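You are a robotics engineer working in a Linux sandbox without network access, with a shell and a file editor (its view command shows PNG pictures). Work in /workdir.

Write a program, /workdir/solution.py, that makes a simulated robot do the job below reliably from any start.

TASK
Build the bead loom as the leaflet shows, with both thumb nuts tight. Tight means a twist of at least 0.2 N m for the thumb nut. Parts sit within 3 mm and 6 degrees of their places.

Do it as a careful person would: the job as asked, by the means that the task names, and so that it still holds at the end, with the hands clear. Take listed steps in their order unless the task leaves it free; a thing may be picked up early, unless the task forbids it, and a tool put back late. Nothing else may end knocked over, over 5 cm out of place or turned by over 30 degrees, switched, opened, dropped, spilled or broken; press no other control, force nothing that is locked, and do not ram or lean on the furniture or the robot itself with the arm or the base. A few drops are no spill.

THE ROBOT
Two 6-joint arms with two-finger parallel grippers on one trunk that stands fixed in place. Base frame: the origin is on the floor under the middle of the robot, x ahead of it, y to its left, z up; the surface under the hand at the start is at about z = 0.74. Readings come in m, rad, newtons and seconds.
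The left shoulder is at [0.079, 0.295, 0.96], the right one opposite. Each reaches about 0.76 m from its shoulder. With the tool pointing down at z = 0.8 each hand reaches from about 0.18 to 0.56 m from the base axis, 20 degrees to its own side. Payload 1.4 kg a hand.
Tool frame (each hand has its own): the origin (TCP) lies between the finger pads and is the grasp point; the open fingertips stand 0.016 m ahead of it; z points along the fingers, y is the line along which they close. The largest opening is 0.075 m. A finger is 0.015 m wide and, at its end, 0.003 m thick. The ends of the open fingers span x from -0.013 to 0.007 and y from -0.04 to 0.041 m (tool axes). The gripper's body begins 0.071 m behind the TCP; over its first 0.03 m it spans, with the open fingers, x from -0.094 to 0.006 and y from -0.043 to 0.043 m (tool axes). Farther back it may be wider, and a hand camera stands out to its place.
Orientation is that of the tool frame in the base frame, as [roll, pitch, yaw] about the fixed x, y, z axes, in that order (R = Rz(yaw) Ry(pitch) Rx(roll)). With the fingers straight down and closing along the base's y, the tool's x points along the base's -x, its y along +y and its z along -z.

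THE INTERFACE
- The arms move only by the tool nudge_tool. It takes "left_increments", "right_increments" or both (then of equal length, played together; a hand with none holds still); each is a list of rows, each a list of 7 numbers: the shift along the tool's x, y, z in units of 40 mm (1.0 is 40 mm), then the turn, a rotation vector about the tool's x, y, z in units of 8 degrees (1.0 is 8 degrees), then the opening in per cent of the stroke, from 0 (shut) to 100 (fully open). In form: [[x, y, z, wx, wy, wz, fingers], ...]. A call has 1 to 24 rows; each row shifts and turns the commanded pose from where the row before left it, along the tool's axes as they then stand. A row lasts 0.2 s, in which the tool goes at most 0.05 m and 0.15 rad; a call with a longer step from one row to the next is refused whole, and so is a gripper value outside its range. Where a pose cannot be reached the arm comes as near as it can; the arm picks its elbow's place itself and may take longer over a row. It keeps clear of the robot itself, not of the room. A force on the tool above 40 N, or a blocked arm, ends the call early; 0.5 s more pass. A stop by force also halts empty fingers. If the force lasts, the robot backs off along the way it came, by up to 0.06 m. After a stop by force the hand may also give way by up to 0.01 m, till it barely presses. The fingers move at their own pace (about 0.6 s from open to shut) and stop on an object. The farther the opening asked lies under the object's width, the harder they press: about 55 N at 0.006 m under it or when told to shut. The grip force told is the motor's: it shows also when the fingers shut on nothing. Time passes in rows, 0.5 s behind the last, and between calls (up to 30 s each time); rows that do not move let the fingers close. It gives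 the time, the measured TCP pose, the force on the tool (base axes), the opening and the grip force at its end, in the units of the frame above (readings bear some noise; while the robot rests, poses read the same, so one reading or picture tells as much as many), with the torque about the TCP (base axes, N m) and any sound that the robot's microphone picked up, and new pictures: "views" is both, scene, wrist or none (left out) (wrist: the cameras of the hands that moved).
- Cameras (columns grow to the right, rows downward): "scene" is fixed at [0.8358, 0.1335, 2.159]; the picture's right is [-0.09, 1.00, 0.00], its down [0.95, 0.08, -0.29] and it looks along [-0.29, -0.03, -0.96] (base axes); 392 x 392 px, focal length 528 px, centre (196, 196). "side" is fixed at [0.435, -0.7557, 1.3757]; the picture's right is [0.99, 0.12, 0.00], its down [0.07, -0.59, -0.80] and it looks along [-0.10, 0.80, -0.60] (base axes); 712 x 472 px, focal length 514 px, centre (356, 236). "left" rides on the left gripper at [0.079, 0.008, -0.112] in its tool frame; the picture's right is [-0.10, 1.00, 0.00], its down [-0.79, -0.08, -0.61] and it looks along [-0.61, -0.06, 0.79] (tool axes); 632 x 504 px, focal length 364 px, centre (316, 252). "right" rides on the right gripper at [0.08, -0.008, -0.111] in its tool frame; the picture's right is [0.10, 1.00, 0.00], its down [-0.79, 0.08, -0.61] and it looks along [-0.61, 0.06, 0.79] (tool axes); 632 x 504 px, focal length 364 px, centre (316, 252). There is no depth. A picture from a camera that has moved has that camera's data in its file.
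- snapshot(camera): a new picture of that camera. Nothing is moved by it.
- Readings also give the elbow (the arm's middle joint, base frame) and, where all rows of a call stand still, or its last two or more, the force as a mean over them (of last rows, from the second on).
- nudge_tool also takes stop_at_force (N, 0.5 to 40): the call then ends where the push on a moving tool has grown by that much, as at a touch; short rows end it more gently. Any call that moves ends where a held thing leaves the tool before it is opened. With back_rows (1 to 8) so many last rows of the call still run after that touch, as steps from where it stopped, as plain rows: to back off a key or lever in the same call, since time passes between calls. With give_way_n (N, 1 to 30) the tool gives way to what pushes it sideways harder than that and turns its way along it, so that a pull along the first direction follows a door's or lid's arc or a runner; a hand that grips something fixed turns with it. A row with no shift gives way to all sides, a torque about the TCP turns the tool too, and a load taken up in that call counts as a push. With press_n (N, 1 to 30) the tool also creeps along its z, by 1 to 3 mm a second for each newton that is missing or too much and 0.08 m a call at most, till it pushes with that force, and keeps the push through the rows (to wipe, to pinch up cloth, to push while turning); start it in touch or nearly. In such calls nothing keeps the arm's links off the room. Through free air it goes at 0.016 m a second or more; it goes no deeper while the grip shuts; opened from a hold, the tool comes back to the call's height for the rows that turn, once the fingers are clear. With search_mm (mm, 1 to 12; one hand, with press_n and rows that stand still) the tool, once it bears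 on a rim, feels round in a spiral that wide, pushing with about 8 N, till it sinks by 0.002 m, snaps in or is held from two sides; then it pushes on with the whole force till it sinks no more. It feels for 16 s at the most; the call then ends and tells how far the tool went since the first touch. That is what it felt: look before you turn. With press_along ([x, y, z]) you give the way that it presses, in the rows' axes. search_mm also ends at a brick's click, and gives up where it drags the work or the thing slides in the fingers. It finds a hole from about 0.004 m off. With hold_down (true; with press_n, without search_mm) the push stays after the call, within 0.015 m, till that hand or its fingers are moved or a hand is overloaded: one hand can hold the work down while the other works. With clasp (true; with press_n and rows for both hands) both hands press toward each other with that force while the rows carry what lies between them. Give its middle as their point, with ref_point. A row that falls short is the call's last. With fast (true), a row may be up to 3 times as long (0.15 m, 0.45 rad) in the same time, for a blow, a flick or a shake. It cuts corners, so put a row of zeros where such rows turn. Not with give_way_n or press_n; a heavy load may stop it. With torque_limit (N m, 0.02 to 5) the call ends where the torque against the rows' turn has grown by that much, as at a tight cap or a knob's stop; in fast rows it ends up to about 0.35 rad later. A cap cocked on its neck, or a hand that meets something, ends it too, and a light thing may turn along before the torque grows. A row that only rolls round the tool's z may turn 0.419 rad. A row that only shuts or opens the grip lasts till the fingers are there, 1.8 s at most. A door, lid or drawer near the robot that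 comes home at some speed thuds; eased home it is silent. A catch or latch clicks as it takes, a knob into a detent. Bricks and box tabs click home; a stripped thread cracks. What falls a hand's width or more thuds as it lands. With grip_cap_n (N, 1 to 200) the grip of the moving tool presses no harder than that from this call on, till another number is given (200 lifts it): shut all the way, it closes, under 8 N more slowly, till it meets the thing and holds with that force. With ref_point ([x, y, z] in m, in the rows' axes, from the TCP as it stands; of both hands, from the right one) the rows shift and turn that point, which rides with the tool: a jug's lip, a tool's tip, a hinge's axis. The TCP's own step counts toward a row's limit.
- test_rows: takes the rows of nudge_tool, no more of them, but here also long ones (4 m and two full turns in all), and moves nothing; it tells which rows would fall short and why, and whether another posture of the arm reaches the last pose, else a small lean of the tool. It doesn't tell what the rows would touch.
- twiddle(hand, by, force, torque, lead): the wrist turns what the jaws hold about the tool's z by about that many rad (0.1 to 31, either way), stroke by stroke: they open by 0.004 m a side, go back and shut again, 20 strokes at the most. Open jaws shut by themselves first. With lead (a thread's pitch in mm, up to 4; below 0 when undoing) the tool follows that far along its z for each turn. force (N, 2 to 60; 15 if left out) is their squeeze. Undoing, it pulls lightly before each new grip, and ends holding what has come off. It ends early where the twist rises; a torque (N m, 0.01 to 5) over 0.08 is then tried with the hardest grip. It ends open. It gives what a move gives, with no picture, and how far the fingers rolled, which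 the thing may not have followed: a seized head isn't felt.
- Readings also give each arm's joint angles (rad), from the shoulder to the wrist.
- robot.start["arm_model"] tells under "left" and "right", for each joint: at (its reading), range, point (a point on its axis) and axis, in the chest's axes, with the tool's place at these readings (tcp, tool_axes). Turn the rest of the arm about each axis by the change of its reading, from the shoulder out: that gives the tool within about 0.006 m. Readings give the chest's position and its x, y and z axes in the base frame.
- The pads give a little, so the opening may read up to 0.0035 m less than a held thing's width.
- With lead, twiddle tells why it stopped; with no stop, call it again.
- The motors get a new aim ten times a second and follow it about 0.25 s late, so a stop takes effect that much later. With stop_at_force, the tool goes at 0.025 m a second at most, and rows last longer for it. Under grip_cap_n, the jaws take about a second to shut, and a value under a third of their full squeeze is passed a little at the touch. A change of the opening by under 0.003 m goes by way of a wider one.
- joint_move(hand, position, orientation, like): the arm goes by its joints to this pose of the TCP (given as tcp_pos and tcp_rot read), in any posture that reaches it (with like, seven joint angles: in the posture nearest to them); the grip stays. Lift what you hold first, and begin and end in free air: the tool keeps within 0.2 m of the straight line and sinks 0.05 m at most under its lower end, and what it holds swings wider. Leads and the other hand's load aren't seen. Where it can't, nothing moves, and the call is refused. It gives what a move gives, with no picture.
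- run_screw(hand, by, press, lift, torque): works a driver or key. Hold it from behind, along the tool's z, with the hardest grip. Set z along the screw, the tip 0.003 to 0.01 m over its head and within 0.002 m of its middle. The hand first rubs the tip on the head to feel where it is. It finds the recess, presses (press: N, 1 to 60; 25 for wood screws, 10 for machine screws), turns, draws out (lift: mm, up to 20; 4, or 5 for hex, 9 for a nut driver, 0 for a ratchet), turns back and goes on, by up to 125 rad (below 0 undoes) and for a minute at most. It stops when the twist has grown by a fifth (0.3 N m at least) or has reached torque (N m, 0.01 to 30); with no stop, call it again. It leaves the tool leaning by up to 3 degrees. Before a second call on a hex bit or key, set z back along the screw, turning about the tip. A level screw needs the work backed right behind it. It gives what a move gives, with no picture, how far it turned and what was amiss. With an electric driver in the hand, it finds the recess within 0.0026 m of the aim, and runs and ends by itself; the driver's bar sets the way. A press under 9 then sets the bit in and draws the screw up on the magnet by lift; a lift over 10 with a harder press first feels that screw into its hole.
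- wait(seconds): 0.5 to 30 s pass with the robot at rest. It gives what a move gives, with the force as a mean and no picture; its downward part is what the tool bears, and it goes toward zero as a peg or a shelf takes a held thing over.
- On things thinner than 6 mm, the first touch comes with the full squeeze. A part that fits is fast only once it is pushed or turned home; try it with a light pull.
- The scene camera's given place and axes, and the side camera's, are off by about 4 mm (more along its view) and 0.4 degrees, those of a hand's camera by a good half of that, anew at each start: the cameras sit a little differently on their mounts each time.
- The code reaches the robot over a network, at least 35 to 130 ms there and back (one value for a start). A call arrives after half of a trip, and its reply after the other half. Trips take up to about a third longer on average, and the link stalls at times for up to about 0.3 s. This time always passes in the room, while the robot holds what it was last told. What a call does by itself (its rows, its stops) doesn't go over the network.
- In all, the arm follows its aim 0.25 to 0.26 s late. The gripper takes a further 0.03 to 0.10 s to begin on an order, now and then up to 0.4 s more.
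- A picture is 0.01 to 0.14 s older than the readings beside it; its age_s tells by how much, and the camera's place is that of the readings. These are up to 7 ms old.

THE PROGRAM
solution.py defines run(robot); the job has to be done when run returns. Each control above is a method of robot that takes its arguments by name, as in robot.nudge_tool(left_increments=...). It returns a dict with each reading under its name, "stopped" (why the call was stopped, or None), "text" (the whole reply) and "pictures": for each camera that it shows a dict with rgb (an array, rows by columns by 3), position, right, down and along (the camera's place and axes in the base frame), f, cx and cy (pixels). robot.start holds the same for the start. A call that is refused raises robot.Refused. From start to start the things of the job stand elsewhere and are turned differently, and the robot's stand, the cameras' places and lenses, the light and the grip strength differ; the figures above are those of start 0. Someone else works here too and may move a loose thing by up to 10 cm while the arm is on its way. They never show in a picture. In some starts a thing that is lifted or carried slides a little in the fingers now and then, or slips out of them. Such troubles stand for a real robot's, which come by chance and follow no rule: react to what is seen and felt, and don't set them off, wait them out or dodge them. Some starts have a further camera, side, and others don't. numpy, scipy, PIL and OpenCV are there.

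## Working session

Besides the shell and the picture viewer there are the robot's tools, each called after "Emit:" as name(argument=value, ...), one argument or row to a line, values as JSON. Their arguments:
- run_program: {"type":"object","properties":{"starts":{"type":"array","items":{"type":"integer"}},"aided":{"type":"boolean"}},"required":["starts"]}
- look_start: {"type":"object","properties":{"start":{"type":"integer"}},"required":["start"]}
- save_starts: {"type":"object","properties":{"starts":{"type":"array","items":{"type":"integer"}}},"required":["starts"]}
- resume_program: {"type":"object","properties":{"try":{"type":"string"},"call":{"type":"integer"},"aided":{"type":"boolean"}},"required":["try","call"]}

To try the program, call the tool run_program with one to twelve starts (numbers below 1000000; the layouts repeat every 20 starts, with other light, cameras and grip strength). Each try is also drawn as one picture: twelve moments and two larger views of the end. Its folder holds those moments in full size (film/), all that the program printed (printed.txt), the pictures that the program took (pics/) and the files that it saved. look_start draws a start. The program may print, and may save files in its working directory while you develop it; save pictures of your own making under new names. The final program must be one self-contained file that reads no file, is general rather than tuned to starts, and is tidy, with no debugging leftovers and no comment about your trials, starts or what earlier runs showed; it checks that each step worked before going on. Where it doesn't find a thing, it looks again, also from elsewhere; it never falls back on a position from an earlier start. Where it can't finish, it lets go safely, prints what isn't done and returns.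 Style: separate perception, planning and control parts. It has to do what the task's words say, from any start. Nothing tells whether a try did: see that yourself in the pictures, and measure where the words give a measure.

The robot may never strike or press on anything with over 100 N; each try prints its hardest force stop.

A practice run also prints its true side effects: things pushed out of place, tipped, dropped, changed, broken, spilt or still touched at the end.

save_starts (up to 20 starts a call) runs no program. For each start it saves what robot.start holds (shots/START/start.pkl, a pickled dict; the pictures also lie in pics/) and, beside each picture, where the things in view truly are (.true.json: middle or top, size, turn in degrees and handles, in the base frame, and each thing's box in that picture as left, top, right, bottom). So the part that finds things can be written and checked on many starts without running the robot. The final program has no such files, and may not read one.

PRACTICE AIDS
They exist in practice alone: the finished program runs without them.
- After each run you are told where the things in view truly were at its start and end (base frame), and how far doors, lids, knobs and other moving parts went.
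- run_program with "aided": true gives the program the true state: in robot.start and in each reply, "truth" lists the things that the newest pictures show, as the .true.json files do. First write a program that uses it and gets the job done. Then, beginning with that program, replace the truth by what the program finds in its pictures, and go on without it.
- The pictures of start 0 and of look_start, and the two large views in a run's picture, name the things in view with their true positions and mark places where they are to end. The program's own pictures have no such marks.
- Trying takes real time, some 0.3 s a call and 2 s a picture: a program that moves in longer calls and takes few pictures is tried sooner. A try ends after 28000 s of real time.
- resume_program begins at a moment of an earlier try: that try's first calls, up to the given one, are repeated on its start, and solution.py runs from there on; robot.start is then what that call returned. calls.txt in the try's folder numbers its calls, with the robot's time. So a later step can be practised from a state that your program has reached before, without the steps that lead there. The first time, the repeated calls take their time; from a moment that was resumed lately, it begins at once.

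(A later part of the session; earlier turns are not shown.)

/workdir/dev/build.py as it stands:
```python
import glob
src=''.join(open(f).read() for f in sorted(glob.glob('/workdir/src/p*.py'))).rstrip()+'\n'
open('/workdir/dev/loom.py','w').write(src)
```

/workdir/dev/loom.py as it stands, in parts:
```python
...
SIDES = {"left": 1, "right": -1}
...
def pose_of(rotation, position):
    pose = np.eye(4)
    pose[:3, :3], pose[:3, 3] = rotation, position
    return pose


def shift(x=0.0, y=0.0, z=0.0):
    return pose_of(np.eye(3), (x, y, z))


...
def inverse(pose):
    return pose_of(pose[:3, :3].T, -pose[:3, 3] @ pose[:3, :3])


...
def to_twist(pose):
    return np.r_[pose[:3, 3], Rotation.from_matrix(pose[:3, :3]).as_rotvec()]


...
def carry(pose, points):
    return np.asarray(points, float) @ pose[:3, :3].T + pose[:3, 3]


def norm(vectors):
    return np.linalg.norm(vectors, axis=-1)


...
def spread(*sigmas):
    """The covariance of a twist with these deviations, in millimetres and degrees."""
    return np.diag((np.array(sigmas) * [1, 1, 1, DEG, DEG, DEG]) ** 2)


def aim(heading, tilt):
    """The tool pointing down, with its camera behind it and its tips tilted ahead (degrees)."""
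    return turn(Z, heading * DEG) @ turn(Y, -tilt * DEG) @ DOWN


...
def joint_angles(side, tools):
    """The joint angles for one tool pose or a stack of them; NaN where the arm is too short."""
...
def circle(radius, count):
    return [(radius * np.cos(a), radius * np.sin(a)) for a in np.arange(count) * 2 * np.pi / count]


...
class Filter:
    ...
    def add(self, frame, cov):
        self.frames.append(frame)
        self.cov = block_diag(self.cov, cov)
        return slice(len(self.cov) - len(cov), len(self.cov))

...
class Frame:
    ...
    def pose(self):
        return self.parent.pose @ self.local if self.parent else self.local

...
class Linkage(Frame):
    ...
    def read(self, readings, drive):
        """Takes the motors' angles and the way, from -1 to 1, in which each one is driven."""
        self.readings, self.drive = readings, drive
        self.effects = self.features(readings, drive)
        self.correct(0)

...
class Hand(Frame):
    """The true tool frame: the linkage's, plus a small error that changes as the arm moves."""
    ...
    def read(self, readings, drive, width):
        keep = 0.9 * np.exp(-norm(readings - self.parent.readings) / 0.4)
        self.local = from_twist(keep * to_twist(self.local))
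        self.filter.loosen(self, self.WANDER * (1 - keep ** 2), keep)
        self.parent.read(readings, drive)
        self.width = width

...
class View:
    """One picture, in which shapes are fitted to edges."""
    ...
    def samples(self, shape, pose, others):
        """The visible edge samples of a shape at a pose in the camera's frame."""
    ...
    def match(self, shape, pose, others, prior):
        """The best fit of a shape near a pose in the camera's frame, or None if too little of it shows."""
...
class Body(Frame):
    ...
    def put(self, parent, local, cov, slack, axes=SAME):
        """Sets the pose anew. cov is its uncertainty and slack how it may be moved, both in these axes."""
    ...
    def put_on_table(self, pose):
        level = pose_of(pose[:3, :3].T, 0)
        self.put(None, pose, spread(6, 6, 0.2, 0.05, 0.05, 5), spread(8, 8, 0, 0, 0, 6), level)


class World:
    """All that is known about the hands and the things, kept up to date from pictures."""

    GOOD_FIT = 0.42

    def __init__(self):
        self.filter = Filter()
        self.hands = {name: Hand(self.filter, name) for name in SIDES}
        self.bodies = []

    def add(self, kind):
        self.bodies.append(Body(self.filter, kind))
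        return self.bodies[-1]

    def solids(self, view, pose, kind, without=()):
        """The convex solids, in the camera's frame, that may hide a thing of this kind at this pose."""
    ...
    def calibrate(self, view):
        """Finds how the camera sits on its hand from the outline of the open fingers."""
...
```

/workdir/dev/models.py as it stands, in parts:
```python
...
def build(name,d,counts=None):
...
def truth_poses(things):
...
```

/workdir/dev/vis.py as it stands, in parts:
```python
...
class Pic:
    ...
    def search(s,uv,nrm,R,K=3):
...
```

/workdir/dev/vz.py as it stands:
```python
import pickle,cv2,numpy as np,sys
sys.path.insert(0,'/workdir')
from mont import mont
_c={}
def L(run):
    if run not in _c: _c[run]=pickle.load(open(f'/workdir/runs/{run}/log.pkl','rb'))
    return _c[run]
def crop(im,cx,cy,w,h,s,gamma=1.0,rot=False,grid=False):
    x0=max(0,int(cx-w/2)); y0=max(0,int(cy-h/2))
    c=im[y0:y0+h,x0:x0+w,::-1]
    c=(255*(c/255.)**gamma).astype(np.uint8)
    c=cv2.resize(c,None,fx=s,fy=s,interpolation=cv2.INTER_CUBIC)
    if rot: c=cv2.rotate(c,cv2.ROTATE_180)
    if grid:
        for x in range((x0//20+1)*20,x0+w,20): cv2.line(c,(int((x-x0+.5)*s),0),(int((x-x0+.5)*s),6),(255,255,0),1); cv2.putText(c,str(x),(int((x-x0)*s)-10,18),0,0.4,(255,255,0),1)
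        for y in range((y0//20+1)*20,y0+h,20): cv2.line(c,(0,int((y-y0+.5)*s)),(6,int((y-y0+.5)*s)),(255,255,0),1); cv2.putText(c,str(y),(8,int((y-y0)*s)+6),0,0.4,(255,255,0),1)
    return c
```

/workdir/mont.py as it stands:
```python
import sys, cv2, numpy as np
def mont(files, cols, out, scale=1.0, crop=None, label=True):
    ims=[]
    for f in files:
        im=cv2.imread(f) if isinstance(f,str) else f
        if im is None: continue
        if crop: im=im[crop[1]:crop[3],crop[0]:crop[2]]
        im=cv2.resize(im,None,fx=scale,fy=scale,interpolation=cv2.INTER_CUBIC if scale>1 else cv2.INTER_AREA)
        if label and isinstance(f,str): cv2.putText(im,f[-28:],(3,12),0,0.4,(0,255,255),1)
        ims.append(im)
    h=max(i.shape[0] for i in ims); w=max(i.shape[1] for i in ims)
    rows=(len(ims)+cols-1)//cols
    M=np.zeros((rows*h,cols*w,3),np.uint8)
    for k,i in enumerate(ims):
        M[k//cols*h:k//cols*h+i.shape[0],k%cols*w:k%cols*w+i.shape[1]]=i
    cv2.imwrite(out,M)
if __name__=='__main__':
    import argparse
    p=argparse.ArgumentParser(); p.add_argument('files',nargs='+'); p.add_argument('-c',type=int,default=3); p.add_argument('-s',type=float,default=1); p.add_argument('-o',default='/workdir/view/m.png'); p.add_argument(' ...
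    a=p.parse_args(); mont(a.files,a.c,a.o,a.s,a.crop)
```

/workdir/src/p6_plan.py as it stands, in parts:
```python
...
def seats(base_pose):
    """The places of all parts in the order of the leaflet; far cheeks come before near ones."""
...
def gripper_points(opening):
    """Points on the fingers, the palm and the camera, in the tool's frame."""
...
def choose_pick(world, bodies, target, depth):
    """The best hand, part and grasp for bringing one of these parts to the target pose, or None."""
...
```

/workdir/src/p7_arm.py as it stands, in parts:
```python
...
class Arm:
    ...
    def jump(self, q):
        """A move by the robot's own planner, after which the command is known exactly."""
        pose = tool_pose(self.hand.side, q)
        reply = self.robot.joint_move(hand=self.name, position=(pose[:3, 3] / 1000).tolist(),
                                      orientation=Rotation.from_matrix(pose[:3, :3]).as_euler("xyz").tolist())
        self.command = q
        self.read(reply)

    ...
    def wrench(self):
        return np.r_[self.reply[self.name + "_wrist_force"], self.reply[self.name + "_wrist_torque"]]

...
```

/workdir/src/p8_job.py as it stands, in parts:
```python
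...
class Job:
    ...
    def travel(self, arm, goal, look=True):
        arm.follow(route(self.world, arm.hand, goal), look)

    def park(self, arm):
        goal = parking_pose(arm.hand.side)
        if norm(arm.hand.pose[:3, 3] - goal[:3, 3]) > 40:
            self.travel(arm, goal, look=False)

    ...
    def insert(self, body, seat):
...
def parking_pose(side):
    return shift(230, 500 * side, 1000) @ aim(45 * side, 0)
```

```bash
cd /workdir; cat > dev/harness.py <<'E'
import os; os.environ['OMP_NUM_THREADS']='1'; os.environ['OPENBLAS_NUM_THREADS']='1'
import sys; sys.path.insert(0,'/workdir/dev'); sys.path.insert(0,'/workdir')
import loom, json, time, pickle, traceback, re, copy
from loom import *
import models
cv2.setNumThreads(1)
np.set_printoptions(precision=1,suppress=True,linewidth=200)
KINDS={k.name:k for k in vars(loom).values() if isinstance(k,Kind)}
def mm(M): M=M.copy(); M[:3,3]*=1000; return M
def truth(s):
    th=json.load(open(f'/workdir/shots/{s%20}/pics/000_scene.true.json'))['things']
    out=[(n,mm(M)) for n,M in models.truth_poses(th)]
    sp=[t['name'].replace(' thread','') for t in th if 'spool' in t['name']]
    return [(sp.pop(0) if n=='spool' else n,M) for n,M in out]
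def overlay(w,view,s=1,jaws=False):
    im=cv2.resize(np.clip(view.image[:,:,::-1],0,255).astype(np.uint8),None,fx=s,fy=s,interpolation=cv2.INTER_CUBIC)
    back=inverse(view.camera.pose)
    items=[(b.kind.shape,b.pose,w.solids(view,b.pose,b.kind,[b])) for b in w.bodies if b.known]
    if jaws: items.append((Hand.JAWS,view.camera.parent.pose,[]))
    for sh,P,so in items:
        for p in view.samples(sh,back@P,so).pixels: cv2.circle(im,tuple(int(v) for v in ((p+.5)*s-.5)*16),16 if s>1.5 else 10,(0,255,0),-1,cv2.LINE_AA,4)
    return im
class Spy:
    "wraps the robot: logs every call"
    def __init__(s,robot): s.r=robot; s.start=robot.start; s.Refused=robot.Refused; s.n=0; s.log=[]; s.out=open('log.txt','w',buffering=1); s.clock=0
    def say(s,*a): print('[%d %.0fs]'%(s.n,s.clock),*['%.2f'%x if isinstance(x,float) else x for x in a],file=s.out)
    def __getattr__(s,name):
        if name.startswith('__'): raise AttributeError(name)
        def call(**k):
            r=getattr(s.r,name)(**k); s.n+=1; s.clock=r.get('clock',s.clock)
            s.log.append((s.n,name,k,{a:b for a,b in r.items() if a!='pictures'}))
            t=r['text']; odd=[l for l in t.split('\n') if not re.match(r'^(clock|left_|right_|chest|truth)',l) and l.strip()]
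            if r.get('stopped') or name in('twiddle','test_rows') or re.search('short|reach|meet|sound|heard|click|thud',t): s.say('!!',name,r.get('stopped'),'|',' '.join(odd)[:420])
            return r
        return call
def init_truth(job,s):
    w=job.world; tr=truth(s); bs=[]
    for n,M in tr:
        b=w.add(KINDS[n]); b.put_on_table(M); bs.append(b)
        if n=='base': job.base=b
    for b in bs:
        hk={'cheek':'stand','roller':'rest','reed':'rest'}.get(b.kind.name)
        if hk:
            h=min((c for c in bs if c.kind.name==hk),key=lambda c:norm(c.pose[:3,3]-b.pose[:3,3]))
            b.put(h,inverse(h.pose)@b.pose,spread(1,1,.5,1,1,1),spread(3,3,3,3,3,3))
def instrument(spy):
    os.makedirs('ov',exist_ok=True)
    Job.note=lambda self,*a: spy.say(*a)
    see=Job.see; spy.views=[]; spy.moves=[]
    def see2(self,arm,first=()):
        before=arm.hand.pose; m=see(self,arm,first)
        cv2.imwrite('ov/%03d.jpg'%spy.n,overlay(self.world,self.view,1.5),[1,85])
        spy.say('   see',arm.name[0],' '.join('%s %.2f/%d'%(b.kind.name[:5],m[b].score,m[b].count) if m.get(b) else b.kind.name[:5]+' -' for b in first),'| bad:',' '.join('%s %.2f/%d'%(b.kind.name[:5],x.score,x.count) for b,x in m.items() if x and x.score<.55 and b not in first),'| hand',to_twist(inverse(before)@arm.hand.pose)[:3])
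        spy.views.append((spy.n,arm.name,arm.readings,arm.drive,arm.hand.pose,arm.hand.camera.pose,[(b.kind.name,b.pose) for b in self.world.bodies]))
        return m
    Job.see=see2
    play=Arm.play
    def play2(self,commands,*a,**k):
        q0,c0=self.readings,self.command; ok=play(self,commands,*a,**k)
        spy.moves.append((spy.n,self.name,sys._getframe(2).f_code.co_name,q0,c0,np.array(commands),self.readings,self.wrench(),self.hand.width)); return ok
    Arm.play=play2
def checkpoint(job,spy,tag):
    r=job.robot; job.robot=None; v=getattr(job,'view',None); job.view=None
    for a in job.arms.values(): a.robot=None; a.reply={**a.reply,'pictures':{}}
    class P(pickle.Pickler):
        def persistent_id(s,o): return o.name if isinstance(o,Kind) else None
    P(open('ck_%03d.pkl'%spy.n,'wb')).dump(job); spy.say('checkpoint',tag)
    job.robot=r; job.view=v
    for a in job.arms.values(): a.robot=r
def restore(path,spy):
    class U(pickle.Unpickler):
        def persistent_load(s,n): return KINDS[n]
    job=U(open(path,'rb')).load(); job.robot=spy
    for a in job.arms.values(): a.robot=spy
    return job
def start_number(): return int(re.search(r'start(\d+)',os.getcwd()).group(1))
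def wrap(body):
    def run(robot):
        spy=Spy(robot); instrument(spy); t=time.process_time()
        try: body(spy)
        except Exception: spy.say(traceback.format_exc()); print(traceback.format_exc()[-300:])
        spy.say('cpu',time.process_time()-t)
        pickle.dump(dict(calls=spy.log,views=spy.views,moves=spy.moves),open('log.pkl','wb'))
    return run
def begin(spy):
    job=Job(spy); init_truth(job,start_number())
    for arm in sorted(job.arms.values(),key=lambda a:-a.hand.side*a.hand.pose[1,3]): arm.jump(joint_angles(arm.hand.side,parking_pose(arm.hand.side)))
    for arm in job.arms.values():
        s=arm.hand.side
        for i,(x,y,z,hd,t) in enumerate([(340,130,1010,-10,15),(390,400,1010,5,25)]):
            job.travel(arm,shift(x,y*s,z)@aim(hd*s,t))
            if i==0: job.world.calibrate(View(arm.reply['pictures'][arm.name],arm.hand.camera))
            job.see(arm,[job.base])
        job.park(arm)
    return job
E
cat > dev/off.py <<'E'
exec(open('/workdir/dev/build.py').read())
from harness import *
from vz import L, crop, mont
def rd(r,h): return pose_of(Rotation.from_euler('xyz',r[h+'_tcp_rot']).as_matrix(),np.array(r[h+'_tcp_pos'])*1000)
E
cat > dev/t9.py <<'E'
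from off import *
ims=[]
for s in range(20):
    r=pickle.load(open(f'/workdir/shots/{s}/start.pkl','rb'))
    if 'side' not in r['pictures'] or len(ims)>=6: continue
    p=r['pictures']['side']; R=np.array([p['right'],p['down'],p['along']]); 
    for h in SIDES:
        P=(carry(rd(r,h),gripper_points(75))-np.array(p['position'])*1000)@R.T; uv=P[:,:2]/P[:,2:]*p['f']+[p['cx'],p['cy']]
        c=uv.mean(0)
        if not(70<c[0]<640 and 70<c[1]<400) or P[:,2].mean()>900: continue
        im=cv2.resize((255*(p['rgb'][:,:,::-1]/255)**.55).astype(np.uint8),None,fx=2.5,fy=2.5,interpolation=cv2.INTER_CUBIC)
        for u in uv: cv2.circle(im,tuple(int(v) for v in u*2.5),1,(0,255,0),-1)
        x,y=(c*2.5).astype(int); ims.append(cv2.copyMakeBorder(im,250,250,250,250,0)[y-20:y+430,x:x+500])
mont(ims[:6],3,'../view/m.png')
E
cd dev; python t9.py
cat > t10.py <<'E'
from off import *
class R: pass
for s in range(20):
    r=R(); r.start=pickle.load(open(f'/workdir/shots/{s}/start.pkl','rb')); job=Job(r); init_truth(job,s); out=[]; t=time.time()
    for seat in seats(job.base.pose):
        free=[b for b in job.world.bodies if b.kind is seat.kind and b.parent is not job.base]
        p=choose_pick(job.world,free,job.base.pose@seat.local,seat.depth)
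        out.append('%s%s%.1f'%(seat.kind.name[:2],p.hand.name[0].upper()+('f' if p.grasp.width==12 else ''),p.cost) if p else seat.kind.name[:2]+'---')
        job.world.seat(p.body if p else free[0],job.base,seat.local)
    print(s,job.base.pose[:2,3].round(),' '.join(out),'%.1fs'%(time.time()-t))
E
python t10.py
```

```text
0 [484. 113.] chL1.7 chL1.6 chR1.4 chL0.6 baL0.3 baR1.4 nuL1.6 nuL1.8 roL0.2 roR0.4 reL0.2 reR0.9 teL1.1 reL0.2 2.6s
1 [455.  99.] chL0.8 chL1.3 chL1.1 chL0.3 baL0.4 baR0.9 nuL2.4 nuR1.7 roL0.3 roR0.3 reL0.2 reR0.3 teL1.9 reL0.4 2.5s
2 [560. -43.] ch--- ch--- chR0.7 chR1.6 ba--- baR1.4 nuR7.2 nuL2.4 ro--- roR2.2 re--- reR2.1 teR1.4 reL2.1 2.5s
3 [515.  41.] chL1.2 chL0.5 ch--- chR3.6 baL0.4 baR0.8 nuL1.6 nuR10.9 roL0.7 roR0.2 reL0.5 reR0.4 teR1.1 re--- 2.6s
4 [471.  48.] chL0.5 chL0.7 chR0.9 chR0.4 baL0.4 baR0.3 nuL3.8 nuR1.6 roL0.2 roR0.8 reL0.2 reR0.4 teR0.5 reL0.2 2.7s
5 [525.  19.] chL0.7 chL0.9 ch--- chL3.8 ba--- baR0.9 nuL1.6 nuR2.0 roL0.8 roR0.2 reL0.6 reR0.4 teR0.9 reL2.0 2.6s
6 [515.  35.] chL0.4 chL0.4 chR1.4 chR1.8 baL0.6 baR0.4 nuL1.6 nuR1.9 roL0.2 roR0.2 reL0.2 reR0.3 teR0.9 reL1.7 2.6s
7 [499.  -1.] chL1.9 chL1.5 chR0.7 chR0.4 baL0.7 baR0.3 nuL1.6 nuR1.6 roL0.2 roR0.2 reL0.2 reR0.2 teR0.5 reL2.7 2.5s
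8 [522.  33.] chL1.7 chL0.8 ch--- chR2.5 baL0.6 baR0.5 nuL1.6 nuR2.0 roL0.9 roR0.8 reL0.3 reR0.5 teR1.1 reL1.7 2.4s
9 [458. -63.] chL0.9 chL0.5 chR0.5 chR0.5 baL0.5 baR0.6 nuL1.6 nuR1.6 roL0.2 roR0.2 reL0.2 reR0.3 teR0.2 reL2.0 2.4s
10 [480.  30.] chL0.6 chL0.5 chR0.7 chR0.5 baL0.4 baR0.8 nuL1.6 nuL3.0 roL0.2 roR0.2 reL0.2 reR0.2 teR0.5 reL0.2 2.6s
11 [487.  65.] chL0.7 chL0.5 chR1.2 chR0.4 baL0.8 baR0.8 nuL1.6 nu--- roL1.2 ro--- re--- reR1.6 teR0.8 reL0.2 2.7s
12 [474.  84.] chL0.6 chL1.4 chL2.0 chL0.6 baL0.6 baR3.2 nuL1.6 nuR1.7 roL0.2 roR0.3 reL0.2 reR0.3 teR1.4 reL0.2 2.8s
13 [511. 115.] chL1.0 chL1.2 chL2.5 chR0.7 baL0.3 ba--- nuL1.9 nuR2.4 roL0.5 ro--- reL1.0 re--- teR1.9 reL0.3 2.9s
14 [511. -32.] chL1.2 chL0.4 chR0.6 chR0.3 baL0.4 baR0.5 nuL1.7 nuR1.6 roL0.2 roR0.2 reL0.3 reR0.2 teR0.5 reL2.4 2.7s
15 [472. 120.] chL0.5 chL0.8 chR2.2 chR0.6 baL0.3 baL0.9 nuL1.6 nuR2.0 roL0.2 roR0.5 reL0.2 reR0.7 teR1.4 reL0.2 2.8s
16 [512.  65.] chL0.7 chL1.0 chR1.7 chL1.7 baL0.5 baR1.4 nuL1.6 nuR2.0 roL0.2 roR0.2 reL0.2 reR0.6 teL0.2 reL2.7 2.8s
17 [472.  47.] chL0.4 chL0.5 chR1.7 chR1.5 baL0.4 baR0.5 nuL1.6 nuL7.7 roL2.2 roR0.2 reL8.4 reR0.2 teR0.5 reL0.2 2.8s
18 [475. -10.] chL0.8 chL0.8 chR0.4 chR0.3 baL0.5 baR0.6 nuL1.7 nuR1.6 roL0.3 roR0.2 reL0.3 reR0.2 teR2.5 reL0.6 2.8s
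19 [546. -33.] chL1.7 chL0.6 chR3.1 chR0.8 baR1.6 ba--- nuR1.9 nuR1.9 roL0.4 roR1.0 reL0.4 reR1.3 teR0.5 reL4.5 2.6s
```

View /workdir/view/m.png

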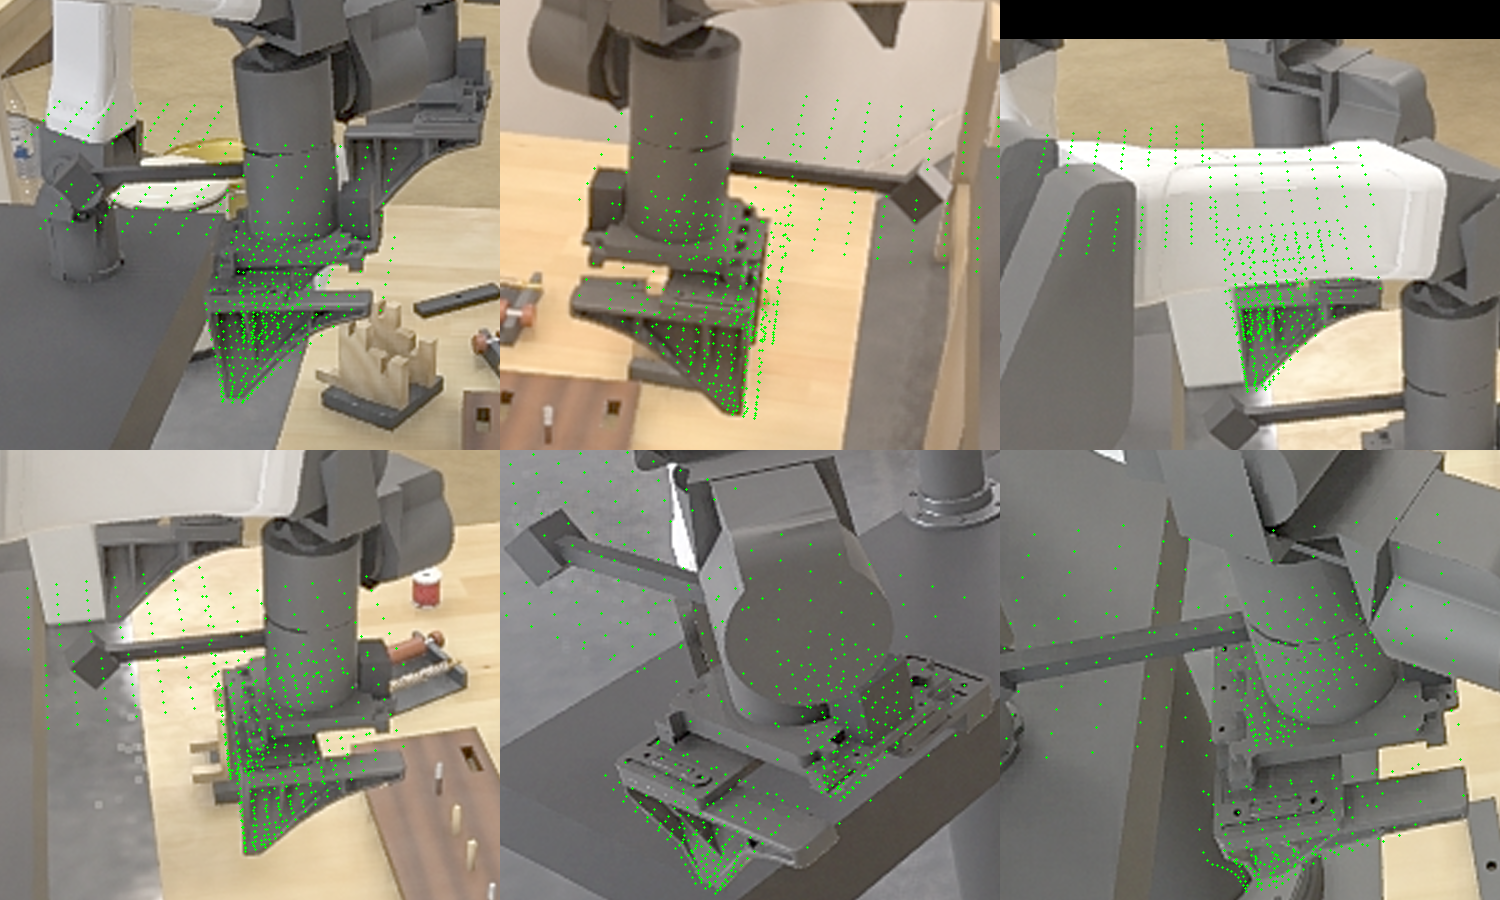

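```bash
cd /workdir; sed -i 's/^CAMERA_BOX = .*/CAMERA_BOX = ((10, 106), about(0, 22), (-140, -103))/' src/p1_shapes.py; python dev/build.py
cat > solution.py <<'E'
import sys; sys.path.insert(0,'/workdir/dev')
from harness import *
def body(spy):
    job=begin(spy)
    for i,seat in enumerate(seats(job.base.pose)[:6]):
        job.fit(seat); checkpoint(job,spy,i)
run=wrap(body)
E
```

```text
(no output)
```

Emit:
run_program(
  starts=[9,10,18],
)

```text
start 9: the program ran to its end; ended at 242 s after 100 calls; force stops 0; side effects: loom bar0 is still touched; picture: runs/011_start9/film.png
truly, at the start (base frame, m): loom base middle [0.458, -0.063, 0.766], turned -94.0 degrees; loom cheek middle [0.409, 0.272, 0.785], turned -11.0 degrees; loom cheek middle [0.399, 0.225, 0.785], turned -11.0 degrees; warp roller middle [0.54, 0.256, 0.76], turned -96.0 degrees; spring reed middle [0.536, 0.208, 0.76], turned -96.0 degrees; clamp bar middle [0.315, 0.049, 0.745], turned 179.0 degrees; teal thread spool middle [0.459, -0.561, 0.758], turned -148.0 degrees; loom cheek middle [0.387, -0.336, 0.785], turned -6.0 degrees; loom cheek middle [0.382, -0.383, 0.785], turned -6.0 degrees; warp roller middle [0.574, -0.295, 0.76], turned -78.0 degrees; spring reed middle [0.584, -0.343, 0.76], turned -78.0 degrees; clamp bar middle [0.521, -0.437, 0.745], turned 137.0 degrees; red thread spool middle [0.354, 0.351, 0.758], turned -178.0 degrees; thumb nut middle [0.311, 0.24, 0.747], turned -19.0 degrees; thumb nut middle [0.382, -0.45, 0.747], turned -82.0 degrees; cheek stand middle [0.413, 0.247, 0.748], turned -11.0 degrees
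truly, at the end (base frame, m): loom base middle [0.458, -0.063, 0.766], turned -94.0 degrees; loom cheek middle [0.422, 0.056, 0.787], turned 86.0 degrees; loom cheek middle [0.512, 0.049, 0.787], turned 86.0 degrees; warp roller middle [0.54, 0.256, 0.76], turned -96.0 degrees; spring reed middle [0.536, 0.208, 0.76], turned -96.0 degrees; clamp bar middle [0.466, 0.018, 0.797], turned -94.0 degrees; teal thread spool middle [0.459, -0.561, 0.758], turned -148.0 degrees; loom cheek middle [0.495, -0.182, 0.787], turned -94.0 degrees; loom cheek middle [0.405, -0.175, 0.787], turned -94.0 degrees; warp roller middle [0.574, -0.295, 0.76], turned -78.0 degrees; spring reed middle [0.584, -0.343, 0.76], turned -78.0 degrees; clamp bar middle [0.521, -0.437, 0.745], turned 137.0 degrees; red thread spool middle [0.354, 0.351, 0.758], turned -178.0 degrees; thumb nut middle [0.311, 0.24, 0.747], turned -19.0 degrees; thumb nut middle [0.382, -0.45, 0.747], turned -82.0 degrees; roller rest middle [0.538, 0.233, 0.751], turned -96.0 degrees
    ~~~~~~~^^^^^^
  File "/workdir/dev/loom.py", line 1112, in fit
    self.insert(plan.body, seat)
    ~~~~~~~~~~~^^^^^^^^^^^^^^^^^
  File "/workdir/dev/loom.py", line 1095, in insert
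    raise Trouble(f"a {body.kind.name} does not go into its place")
loom.Trouble: a bar does not go into its place

start 10: the program ran to its end; ended at 316 s after 135 calls; force stops 0; side effects: none; picture: runs/011_start10/film.png
truly, at the start (base frame, m): loom base middle [0.48, 0.03, 0.766], turned -90.0 degrees; loom cheek middle [0.332, 0.312, 0.785], turned 2.0 degrees; loom cheek middle [0.334, 0.264, 0.785], turned 2.0 degrees; warp roller middle [0.561, 0.296, 0.76], turned -96.0 degrees; spring reed middle [0.556, 0.248, 0.76], turned -96.0 degrees; clamp bar middle [0.558, 0.402, 0.745], turned 71.0 degrees; teal thread spool middle [0.589, -0.35, 0.758], turned 103.0 degrees; loom cheek middle [0.405, -0.211, 0.785], turned 2.0 degrees; loom cheek middle [0.407, -0.259, 0.785], turned 2.0 degrees; warp roller middle [0.566, -0.216, 0.76], turned -89.0 degrees; spring reed middle [0.567, -0.265, 0.76], turned -89.0 degrees; clamp bar middle [0.302, -0.372, 0.745], turned -25.0 degrees; red thread spool middle [0.464, 0.361, 0.758], turned 81.0 degrees; thumb nut middle [0.587, 0.05, 0.747], turned -110.0 degrees; thumb nut middle [0.327, 0.2, 0.747], turned -123.0 degrees; cheek stand middle [0.415, -0.235, 0.748], turned 2.0 degrees
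truly, at the end (base frame, m): loom base middle [0.48, 0.03, 0.766], turned -90.0 degrees; loom cheek middle [0.435, 0.146, 0.787], turned 90.0 degrees; loom cheek middle [0.525, 0.146, 0.787], turned 90.0 degrees; warp roller middle [0.561, 0.296, 0.76], turned -96.0 degrees; spring reed middle [0.556, 0.248, 0.76], turned -96.0 degrees; clamp bar middle [0.481, 0.112, 0.775], turned 90.0 degrees; teal thread spool middle [0.589, -0.35, 0.758], turned 103.0 degrees; loom cheek middle [0.525, -0.086, 0.787], turned -90.0 degrees; loom cheek middle [0.435, -0.086, 0.787], turned -90.0 degrees; warp roller middle [0.566, -0.216, 0.76], turned -89.0 degrees; spring reed middle [0.567, -0.265, 0.76], turned -89.0 degrees; clamp bar middle [0.481, -0.052, 0.775], turned -90.0 degrees; red thread spool middle [0.464, 0.361, 0.758], turned 81.0 degrees; thumb nut middle [0.587, 0.05, 0.747], turned -110.0 degrees; thumb nut middle [0.327, 0.2, 0.747], turned -123.0 degrees; cheek stand middle [0.413, -0.235, 0.748], turned 2.0 degrees

start 18: the program ran to its end; ended at 262 s after 109 calls; force stops 0; side effects: none; picture: runs/011_start18/film.png
truly, at the start (base frame, m): loom base middle [0.475, -0.01, 0.766], turned -81.0 degrees; loom cheek middle [0.364, 0.301, 0.785], turned -14.0 degrees; loom cheek middle [0.353, 0.254, 0.785], turned -14.0 degrees; warp roller middle [0.582, 0.279, 0.76], turned -88.0 degrees; spring reed middle [0.584, 0.231, 0.76], turned -88.0 degrees; clamp bar middle [0.484, 0.383, 0.745], turned -117.0 degrees; teal thread spool middle [0.609, -0.1, 0.758], turned -92.0 degrees; loom cheek middle [0.35, -0.262, 0.785], turned -29.0 degrees; loom cheek middle [0.327, -0.304, 0.785], turned -29.0 degrees; warp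 roller middle [0.509, -0.246, 0.76], turned -96.0 degrees; spring reed middle [0.504, -0.294, 0.76], turned -96.0 degrees; clamp bar middle [0.462, -0.391, 0.745], turned -38.0 degrees; red thread spool middle [0.576, 0.357, 0.758], turned 39.0 degrees; thumb nut middle [0.328, 0.009, 0.747], turned 69.0 degrees; thumb nut middle [0.309, -0.465, 0.747], turned 95.0 degrees; cheek stand middle [0.367, 0.275, 0.748], turned -14.0 degrees
truly, at the end (base frame, m): loom base middle [0.475, -0.01, 0.766], turned -81.0 degrees; loom cheek middle [0.414, 0.098, 0.787], turned 99.0 degrees; loom cheek middle [0.502, 0.111, 0.787], turned 99.0 degrees; warp roller middle [0.582, 0.279, 0.76], turned -88.0 degrees; spring reed middle [0.584, 0.231, 0.76], turned -88.0 degrees; clamp bar middle [0.463, 0.071, 0.775], turned -81.0 degrees; teal thread spool middle [0.609, -0.1, 0.758], turned -92.0 degrees; loom cheek middle [0.537, -0.117, 0.787], turned -81.0 degrees; loom cheek middle [0.448, -0.131, 0.787], turned -81.0 degrees; warp roller middle [0.509, -0.246, 0.76], turned -96.0 degrees; spring reed middle [0.504, -0.294, 0.76], turned -96.0 degrees; clamp bar middle [0.488, -0.091, 0.775], turned -81.0 degrees; red thread spool middle [0.576, 0.357, 0.758], turned 39.0 degrees; thumb nut middle [0.328, 0.009, 0.747], turned 69.0 degrees; thumb nut middle [0.309, -0.465, 0.747], turned 95.0 degrees; roller rest middle [0.507, -0.269, 0.751], turned -96.0 degrees
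```

```bash
cd /workdir; cut -c1-150 runs/011_start9/log.txt | grep -v " see " | head -70; echo; tail -32 runs/011_start9/log.txt | cut -c1-170 | head -20
```

```text
[8 25s] plan cheek left 0.96 8 30
[11 35s] aim [-0.5  0.5 -2.4] 0.52
[12 37s] at grasp [ 0.8 -0.5  1.3  0.   0.  -0. ]
[15 42s] in hand [ 0.3 -0.3  1.9 -0.  -0.   0. ]
[18 52s] aim [1.9 0.  1.6] 0.34
[19 54s] aim [-1.8  0.7 -2.5] 0.30
[20 56s] aim [-1.3 -0.5 -0.3] 0.24
[21 58s] aim [ 0.6  1.3 -0.4] 0.32
[22 60s] aim [-0.   0.5  0.3] 0.19
[23 62s] sunk [-0.4 -0.9 12.5 -0.   0.   0. ]
[24 64s] aim [-1.   0.7 -3.2] 0.23
[25 66s] aim [-0.4  0.2  1.5] 0.22
[26 68s] sunk [-0.4 -0.1  2.5 -0.  -0.   0. ]
[29 72s] checkpoint 0
[29 72s] plan cheek left 0.54 8 30
[32 82s] aim [1.2 0.5 0.1] 0.64
[33 85s] at grasp [ 0.6 -1.2  1.1  0.  -0.  -0. ]
[36 89s] in hand [ 0.5 -0.2  1.2  0.  -0.  -0. ]
[39 99s] aim [ 1.3 -1.   1. ] 0.50
[40 101s] aim [ 0.8  0.3 -0.3] 0.28
[41 104s] aim [-1.1 -0.2 -0.5] 0.22
[42 106s] aim [ 0.6 -0.1 -0.1] 0.26
[43 108s] sunk [-0.1 -0.1  0.9 -0.  -0.   0. ]
[46 112s] checkpoint 1
[46 112s] plan cheek right 0.47 8 30
[50 126s] aim [-1.   0.3 -2.2] 0.59
[51 128s] at grasp [ 0.1  0.6  0.8 -0.   0.  -0. ]
[54 132s] in hand [-0.1 -0.1  0.9  0.   0.  -0. ]
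[57 142s] aim [0.9 1.1 0.2] 0.31
[58 144s] aim [-0.  -0.3  0.2] 0.12
[59 146s] sunk [ 0.1  0.4  0.2  0.   0.  -0. ]
[62 150s] checkpoint 2
[62 150s] plan cheek right 0.61 8 30
[65 160s] aim [ 0.3  0.3 -2.1] 0.20
[66 162s] at grasp [-0.5  0.3 -0.2 -0.   0.   0. ]
[69 167s] in hand [ 0.1 -0.2  0.2  0.  -0.  -0. ]
[72 177s] aim [1.4 0.9 0.3] 0.21
[73 179s] aim [-1.1 -0.9 -0.1] 0.26
[74 182s] aim [-0.2  0.4 -0.3] 0.14
[75 183s] sunk [-0.3  0.   0.4  0.  -0.  -0. ]
[78 187s] checkpoint 3
[78 187s] plan bar left 0.55 8 22
[82 202s] aim [-1.4  1.5 -1.3] 0.57
[83 204s] aim [-0.1  0.1 -0.5] 0.24
[84 205s] at grasp [ 0.9 -0.7  0.6  0.   0.  -0. ]
[87 210s] in hand [ 0.4  0.2  1.2  0.  -0.  -0. ]
[90 219s] aim [ 0.3 -1.2 -2.1] 0.35
[91 221s] aim [-0.4  1.2 -0.9] 0.27
[92 223s] aim [-0.4 -0.2  0.1] 0.23
[93 225s] sunk [ 2.2 -0.9 23.2 -0.  -0.  -0. ]
[94 228s] aim [ 0.1  0.5 -0.2] 0.20
[95 230s] sunk [ 0.7  0.2  9.2 -0.  -0.  -0. ]
[96 233s] aim [ 0.2 -0.1 -0.7] 0.13
[97 235s] sunk [ 0.7 -0.3  9.1 -0.  -0.  -0. ]
[98 238s] aim [-1.3  0.6 -0.9] 0.26
[99 240s] aim [0.7 0.4 0.3] 0.10
[100 242s] sunk [ 2.  -0.4 23.1 -0.  -0.  -0. ]
[100 242s] Traceback (most recent call last):
  File "/workdir/dev/harness.py", line 80, in run
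    try: body(spy)
         ~~~~^^^^^
  File "solution.py", line 6, in body
    job.fit(seat); checkpoint(job,spy,i)
    ~~~~~~~^^^^^^
  File "/workdir/dev/loom.py", line 1112, in fit
    self.insert(plan.body, seat)
    ~~~~~~~~~~~^^^^^^^^^^^^^^^^^
  File "/workdir/dev/loom.py", line 1095, in insert
    raise Trouble(f"a {body.kind.name} does not go into its place")
loom.Trouble: a bar does not go into its place

[92 223s] aim [-0.4 -0.2  0.1] 0.23
[93 225s]    see l base 0.88/140 bar 0.77/86 | bad:  | hand [-0.9 -0.5 -1.3]
[93 225s] sunk [ 2.2 -0.9 23.2 -0.  -0.  -0. ]
[94 228s]    see l base 0.91/148 bar 0.78/86 | bad:  | hand [0.1 0.4 0.8]
[94 228s] aim [ 0.1  0.5 -0.2] 0.20
[95 230s]    see l base 0.82/174 bar 0.67/83 | bad:  | hand [-0.1 -0.2  0. ]
[95 230s] sunk [ 0.7  0.2  9.2 -0.  -0.  -0. ]
[96 233s]    see l base 0.89/147 bar 0.77/86 | bad:  | hand [ 0.3  0.1 -0.1]
[96 233s] aim [ 0.2 -0.1 -0.7] 0.13
[97 235s]    see l base 0.84/173 bar 0.69/84 | bad:  | hand [-0.3 -0.6 -0.2]
[97 235s] sunk [ 0.7 -0.3  9.1 -0.  -0.  -0. ]
[98 238s]    see l base 0.89/153 bar 0.77/86 | bad:  | hand [ 0.5  0.2 -0.1]
[98 238s] aim [-1.3  0.6 -0.9] 0.26
[99 240s]    see l base 0.90/141 bar 0.77/86 | bad:  | hand [-0.  -0.1  0.1]
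[99 240s] aim [0.7 0.4 0.3] 0.10
[100 242s]    see l base 0.89/140 bar 0.75/86 | bad:  | hand [-0.3 -0.3 -0.5]
[100 242s] sunk [ 2.  -0.4 23.1 -0.  -0.  -0. ]
[100 242s] Traceback (most recent call last):
  File "/workdir/dev/harness.py", line 80, in run
    try: body(spy)
```

```bash
cd /workdir; cat > dev/m.py <<'E'
import sys,cv2,glob; sys.path.insert(0,'/workdir')
from mont import mont
# usage: m.py cols scale x0,y0,x1,y1 run:call ...
cols=int(sys.argv[1]); s=float(sys.argv[2]); box=[int(v) for v in sys.argv[3].split(',')] if ',' in sys.argv[3] else None
ims=[]
for a in sys.argv[4:]:
    run,calls=a.split(':')
    for c in calls.split(','):
        f=glob.glob(f'/workdir/runs/{run}/ov/{int(c):03d}.jpg') if c.isdigit() else sorted(glob.glob(f'/workdir/runs/{run}/{c}*'))[-1:]
        im=cv2.imread(f[0])
        if box: im=im[box[1]:box[3],box[0]:box[2]]
        im=cv2.resize(im,None,fx=s,fy=s,interpolation=cv2.INTER_AREA if s<1 else cv2.INTER_CUBIC); cv2.putText(im,run+':'+c,(4,14),0,0.5,(255,0,255),1); ims.append(im)
mont(ims,cols,'/workdir/view/m.png')
E
python dev/m.py 3 0.75 130,60,830,560 011_start9:17,22,23,84,92,95; ls runs/011_start9 runs/011_start9/film | head -60 | tr '\n' ' '; head -20 runs/011_start9/calls.txt | cut -c1-120
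```

```text
runs/011_start9: calls.txt ck_029.pkl ck_046.pkl ck_062.pkl ck_078.pkl film film.png log.pkl log.txt ov pics printed.txt solution.py  runs/011_start9/film: 00_0s.png 01_22s.png 02_37s.png 03_60s.png 04_78s.png 05_94s.png 06_117s.png 07_131s.png 08_156s.png 09_185s.png 10_210s.png 11_242s.png 1 1.5 s joint_move
2 3.2 s joint_move
3 7.8 s nudge_tool
4 11.3 s nudge_tool
5 14.2 s nudge_tool
6 18.8 s nudge_tool
7 22.2 s nudge_tool
8 25.2 s nudge_tool
9 31.0 s nudge_tool
10 33.0 s nudge_tool
11 35.4 s nudge_tool
12 37.4 s nudge_tool
13 38.5 s nudge_tool
14 39.8 s nudge_tool
15 41.5 s nudge_tool
16 47.4 s nudge_tool
17 49.8 s nudge_tool
18 51.7 s nudge_tool
19 53.8 s nudge_tool
20 55.8 s nudge_tool
```

View /workdir/view/m.png

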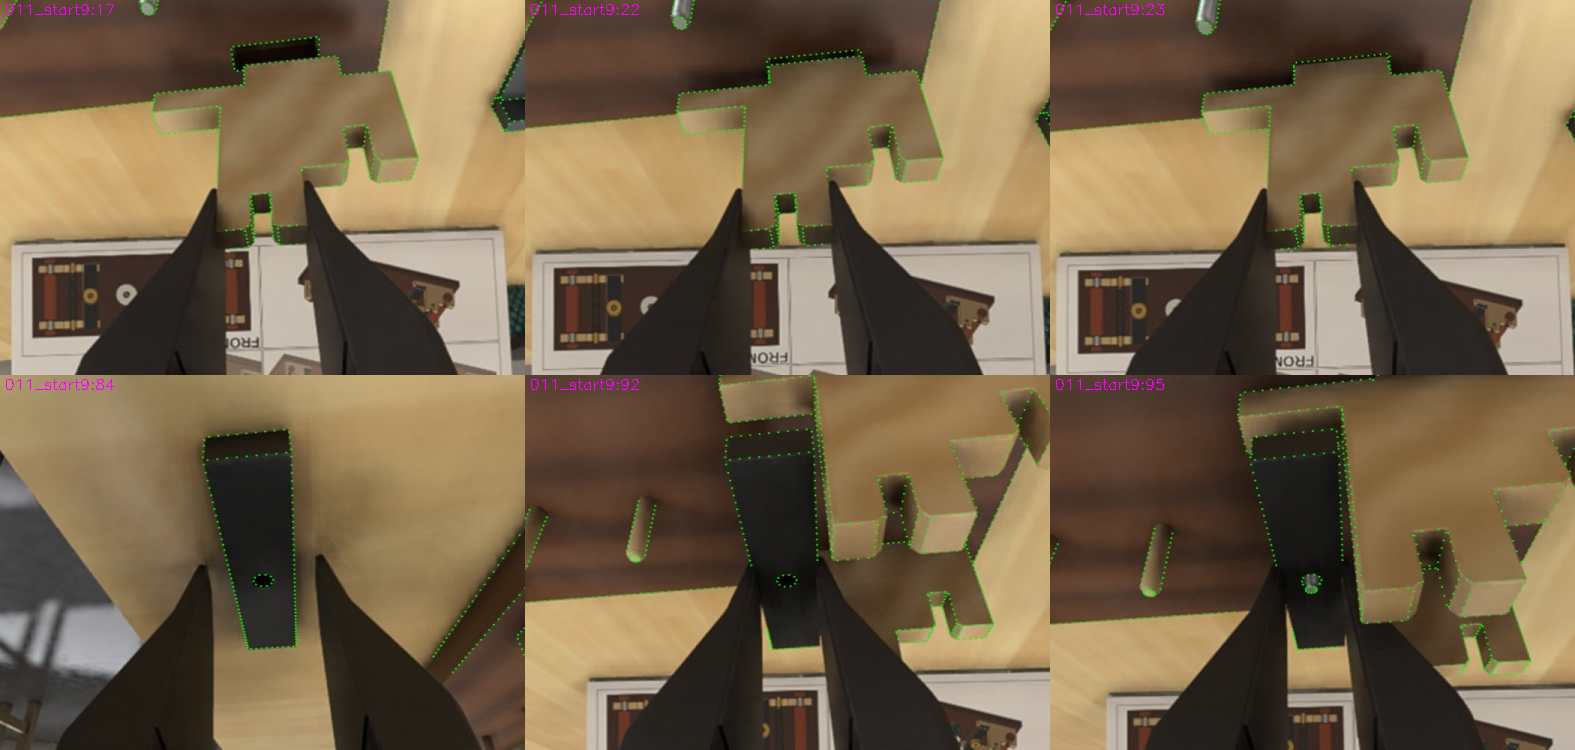

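```bash
cd /workdir/dev; cat > t11.py <<'E'
from off import *
for run in ['011_start9','011_start10','011_start18']:
    lg=L(run)
    for n,h,q,d,H,C,bs in lg['views']:
        B=[M for k,M in bs if k=='base'][0]
        for k,M in bs:
            if k=='bar':
                l=inverse(B)@M
                if abs(abs(l[0,3])-82)<4 and abs(l[1,3])<4 and l[2,3]<53 and norm((H-M)[:3,3])<28:
                    T=inverse(B)@H; P=carry(T,gripper_points(21)); 
                    m=(abs(P[:,0])>95)&(P[:,2]<88.4)
                    w=[x for x in lg['moves'] if x[0]==n][0][7]
                    print(run,n,'bar z %.1f'%(l[2,3]-28.4),'tcp',T[:3,3],'zaxis',T[:3,2]*57.3,'y ext',P[m,1].min().round(1),P[m,1].max().round(1),'F',w[:3],w[3:]*10)
E
python t11.py; grep -h "sunk" ../runs/011_start1[08]/log.txt | cut -c1-60
```

```text
011_start9 90 bar z 24.2 tcp [-80.5  -2.2  70.9] zaxis [ -0.1  19.  -54.1] y ext -13.8 20.3 F [ 3.1 -3.5 -0.3] [0.3 0.3 0.4]
011_start9 93 bar z 23.2 tcp [-81.1  -0.5  69.7] zaxis [  0.8  19.6 -53.8] y ext -14.6 21.9 F [-1.3  0.9 11.3] [0.9 0.8 0.3]
011_start9 95 bar z 9.2 tcp [-82.1  -2.1  55.8] zaxis [  0.5  19.5 -53.9] y ext -18.8 23.9 F [-0.5 -0.4  7.2] [0.5 0.5 0. ]
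011_start9 97 bar z 9.1 tcp [-81.6  -2.1  55.8] zaxis [  0.5  19.5 -53.9] y ext -18.8 23.9 F [-0.3  0.4  5.4] [0.4 0.5 0.3]
011_start9 100 bar z 23.1 tcp [-81.6  -0.9  69.7] zaxis [  0.6  19.7 -53.8] y ext -15.0 21.4 F [-0.6  0.8 13.3] [0.7 1.1 0.1]
011_start10 97 bar z 24.2 tcp [-80.9  -5.8  70. ] zaxis [  0.   18.9 -54.1] y ext -17.3 16.8 F [-0.3  0.4  1.3] [0.3 0.2 0.4]
011_start10 98 bar z 24.1 tcp [-84.3  -4.1  69.7] zaxis [  0.6  18.9 -54.1] y ext -17.9 18.6 F [ 0.  -1.3  0.5] [0.2 0.3 0.5]
011_start10 101 bar z 8.8 tcp [-82.2  -2.2  54.5] zaxis [  0.3  19.2 -54. ] y ext -21.4 27.7 F [-2.5 -0.1  6.3] [ 0.5  0.7 -0.1]
011_start10 102 bar z 23.0 tcp [-82.2  -3.5  68.6] zaxis [  0.   19.1 -54. ] y ext -17.5 19.0 F [ 0.4 -0.9  0.3] [0.2 0.  0.6]
011_start10 104 bar z 1.9 tcp [-82.   -2.6  47.5] zaxis [  0.3  19.5 -53.9] y ext -24.8 27.0 F [0.5 1.  0.7] [0.2 0.1 0.1]
011_start10 121 bar z 23.6 tcp [79.4 -4.1 71.7] zaxis [  0.8  19.3 -53.9] y ext -15.7 15.3 F [ 4.8  3.9 -1.6] [-0.2  0.2 -0.1]
011_start10 122 bar z 23.6 tcp [82.  -2.4 71.7] zaxis [  0.6  19.6 -53.8] y ext -14.1 16.9 F [ 3.4  2.8 -1.6] [-0.3  0.3 -0.6]
011_start10 124 bar z 23.3 tcp [81.2  0.4 71.4] zaxis [ -0.2  20.3 -53.6] y ext -11.4 22.6 F [-1.6 -1.3 12. ] [-0.1  1.3  0.1]
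011_start10 129 bar z 23.4 tcp [81.3  0.2 71.4] zaxis [ -0.4  20.6 -53.5] y ext -11.7 22.2 F [-0.9  0.3 15.1] [-0.2  1.5 -0.6]
011_start10 132 bar z 2.1 tcp [81.9 -1.4 50.1] zaxis [  0.1  20.1 -53.7] y ext -21.2 27.8 F [-0.3  0.5  0. ] [-0.1  0.4  0.1]
011_start18 86 bar z 24.5 tcp [-80.2  -4.1  72.4] zaxis [ -0.1  19.3 -54. ] y ext -15.6 15.4 F [ 3.9 -2.  -1.6] [0.4 0.6 0. ]
011_start18 89 bar z 0.9 tcp [-81.9  -2.7  48.7] zaxis [  0.3  19.7 -53.8] y ext -22.4 26.7 F [-0.2 -0.3  5.1] [0.5 1.4 0.2]
011_start18 104 bar z 24.6 tcp [82.4 -3.2 71.2] zaxis [ -0.6  19.9 -53.7] y ext -15.0 19.0 F [-1.2 -0.2  1.2] [-0.1  0.3 -0.3]
011_start18 106 bar z 1.2 tcp [82.2 -2.5 47.9] zaxis [ -0.8  19.9 -53.7] y ext -25.0 26.9 F [ 0.4 -0.1  3.5] [-0.9  1.7  0.1]
[22 59s] sunk [-0.2 -0.1  0.6  0.  -0.   0. ]
[38 95s] sunk [ 0.5 -0.3 12.5 -0.  -0.  -0. ]
[44 108s] sunk [ 0.   0.2  0.6  0.   0.  -0. ]
[59 145s] sunk [ 0.  -0.   0.4  0.   0.  -0. ]
[76 182s] sunk [-2.6  3.4 13.3  0.   0.   0. ]
[82 195s] sunk [-0.  0.  3.  0.  0. -0.]
[84 199s] sunk [-0.3  0.1  3.   0.  -0.   0. ]
[101 239s] sunk [-0.8 -0.2  8.8  0.  -0.  -0. ]
[104 246s] sunk [-0.5  0.   1.9  0.   0.  -0. ]
[124 294s] sunk [ 2.1  0.9 23.3  0.  -0.   0. ]
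[129 306s] sunk [ 2.   0.8 23.4  0.  -0.   0. ]
[132 312s] sunk [ 0.3  0.   2.1  0.  -0.  -0. ]
[23 63s] sunk [ 0.3 -0.5 12.1 -0.   0.   0. ]
[29 75s] sunk [-0.4  0.2  0.6  0.  -0.   0. ]
[43 109s] sunk [-0.1  0.1  1.5  0.  -0.   0. ]
[56 141s] sunk [-0.2  0.2  0.6 -0.  -0.  -0. ]
[73 179s] sunk [-0.1 -0.1  2.4 -0.   0.  -0. ]
[89 216s] sunk [-0.1  0.   0.9 -0.  -0.  -0. ]
[106 258s] sunk [-0.3 -0.1  1.2  0.   0.   0. ]
```

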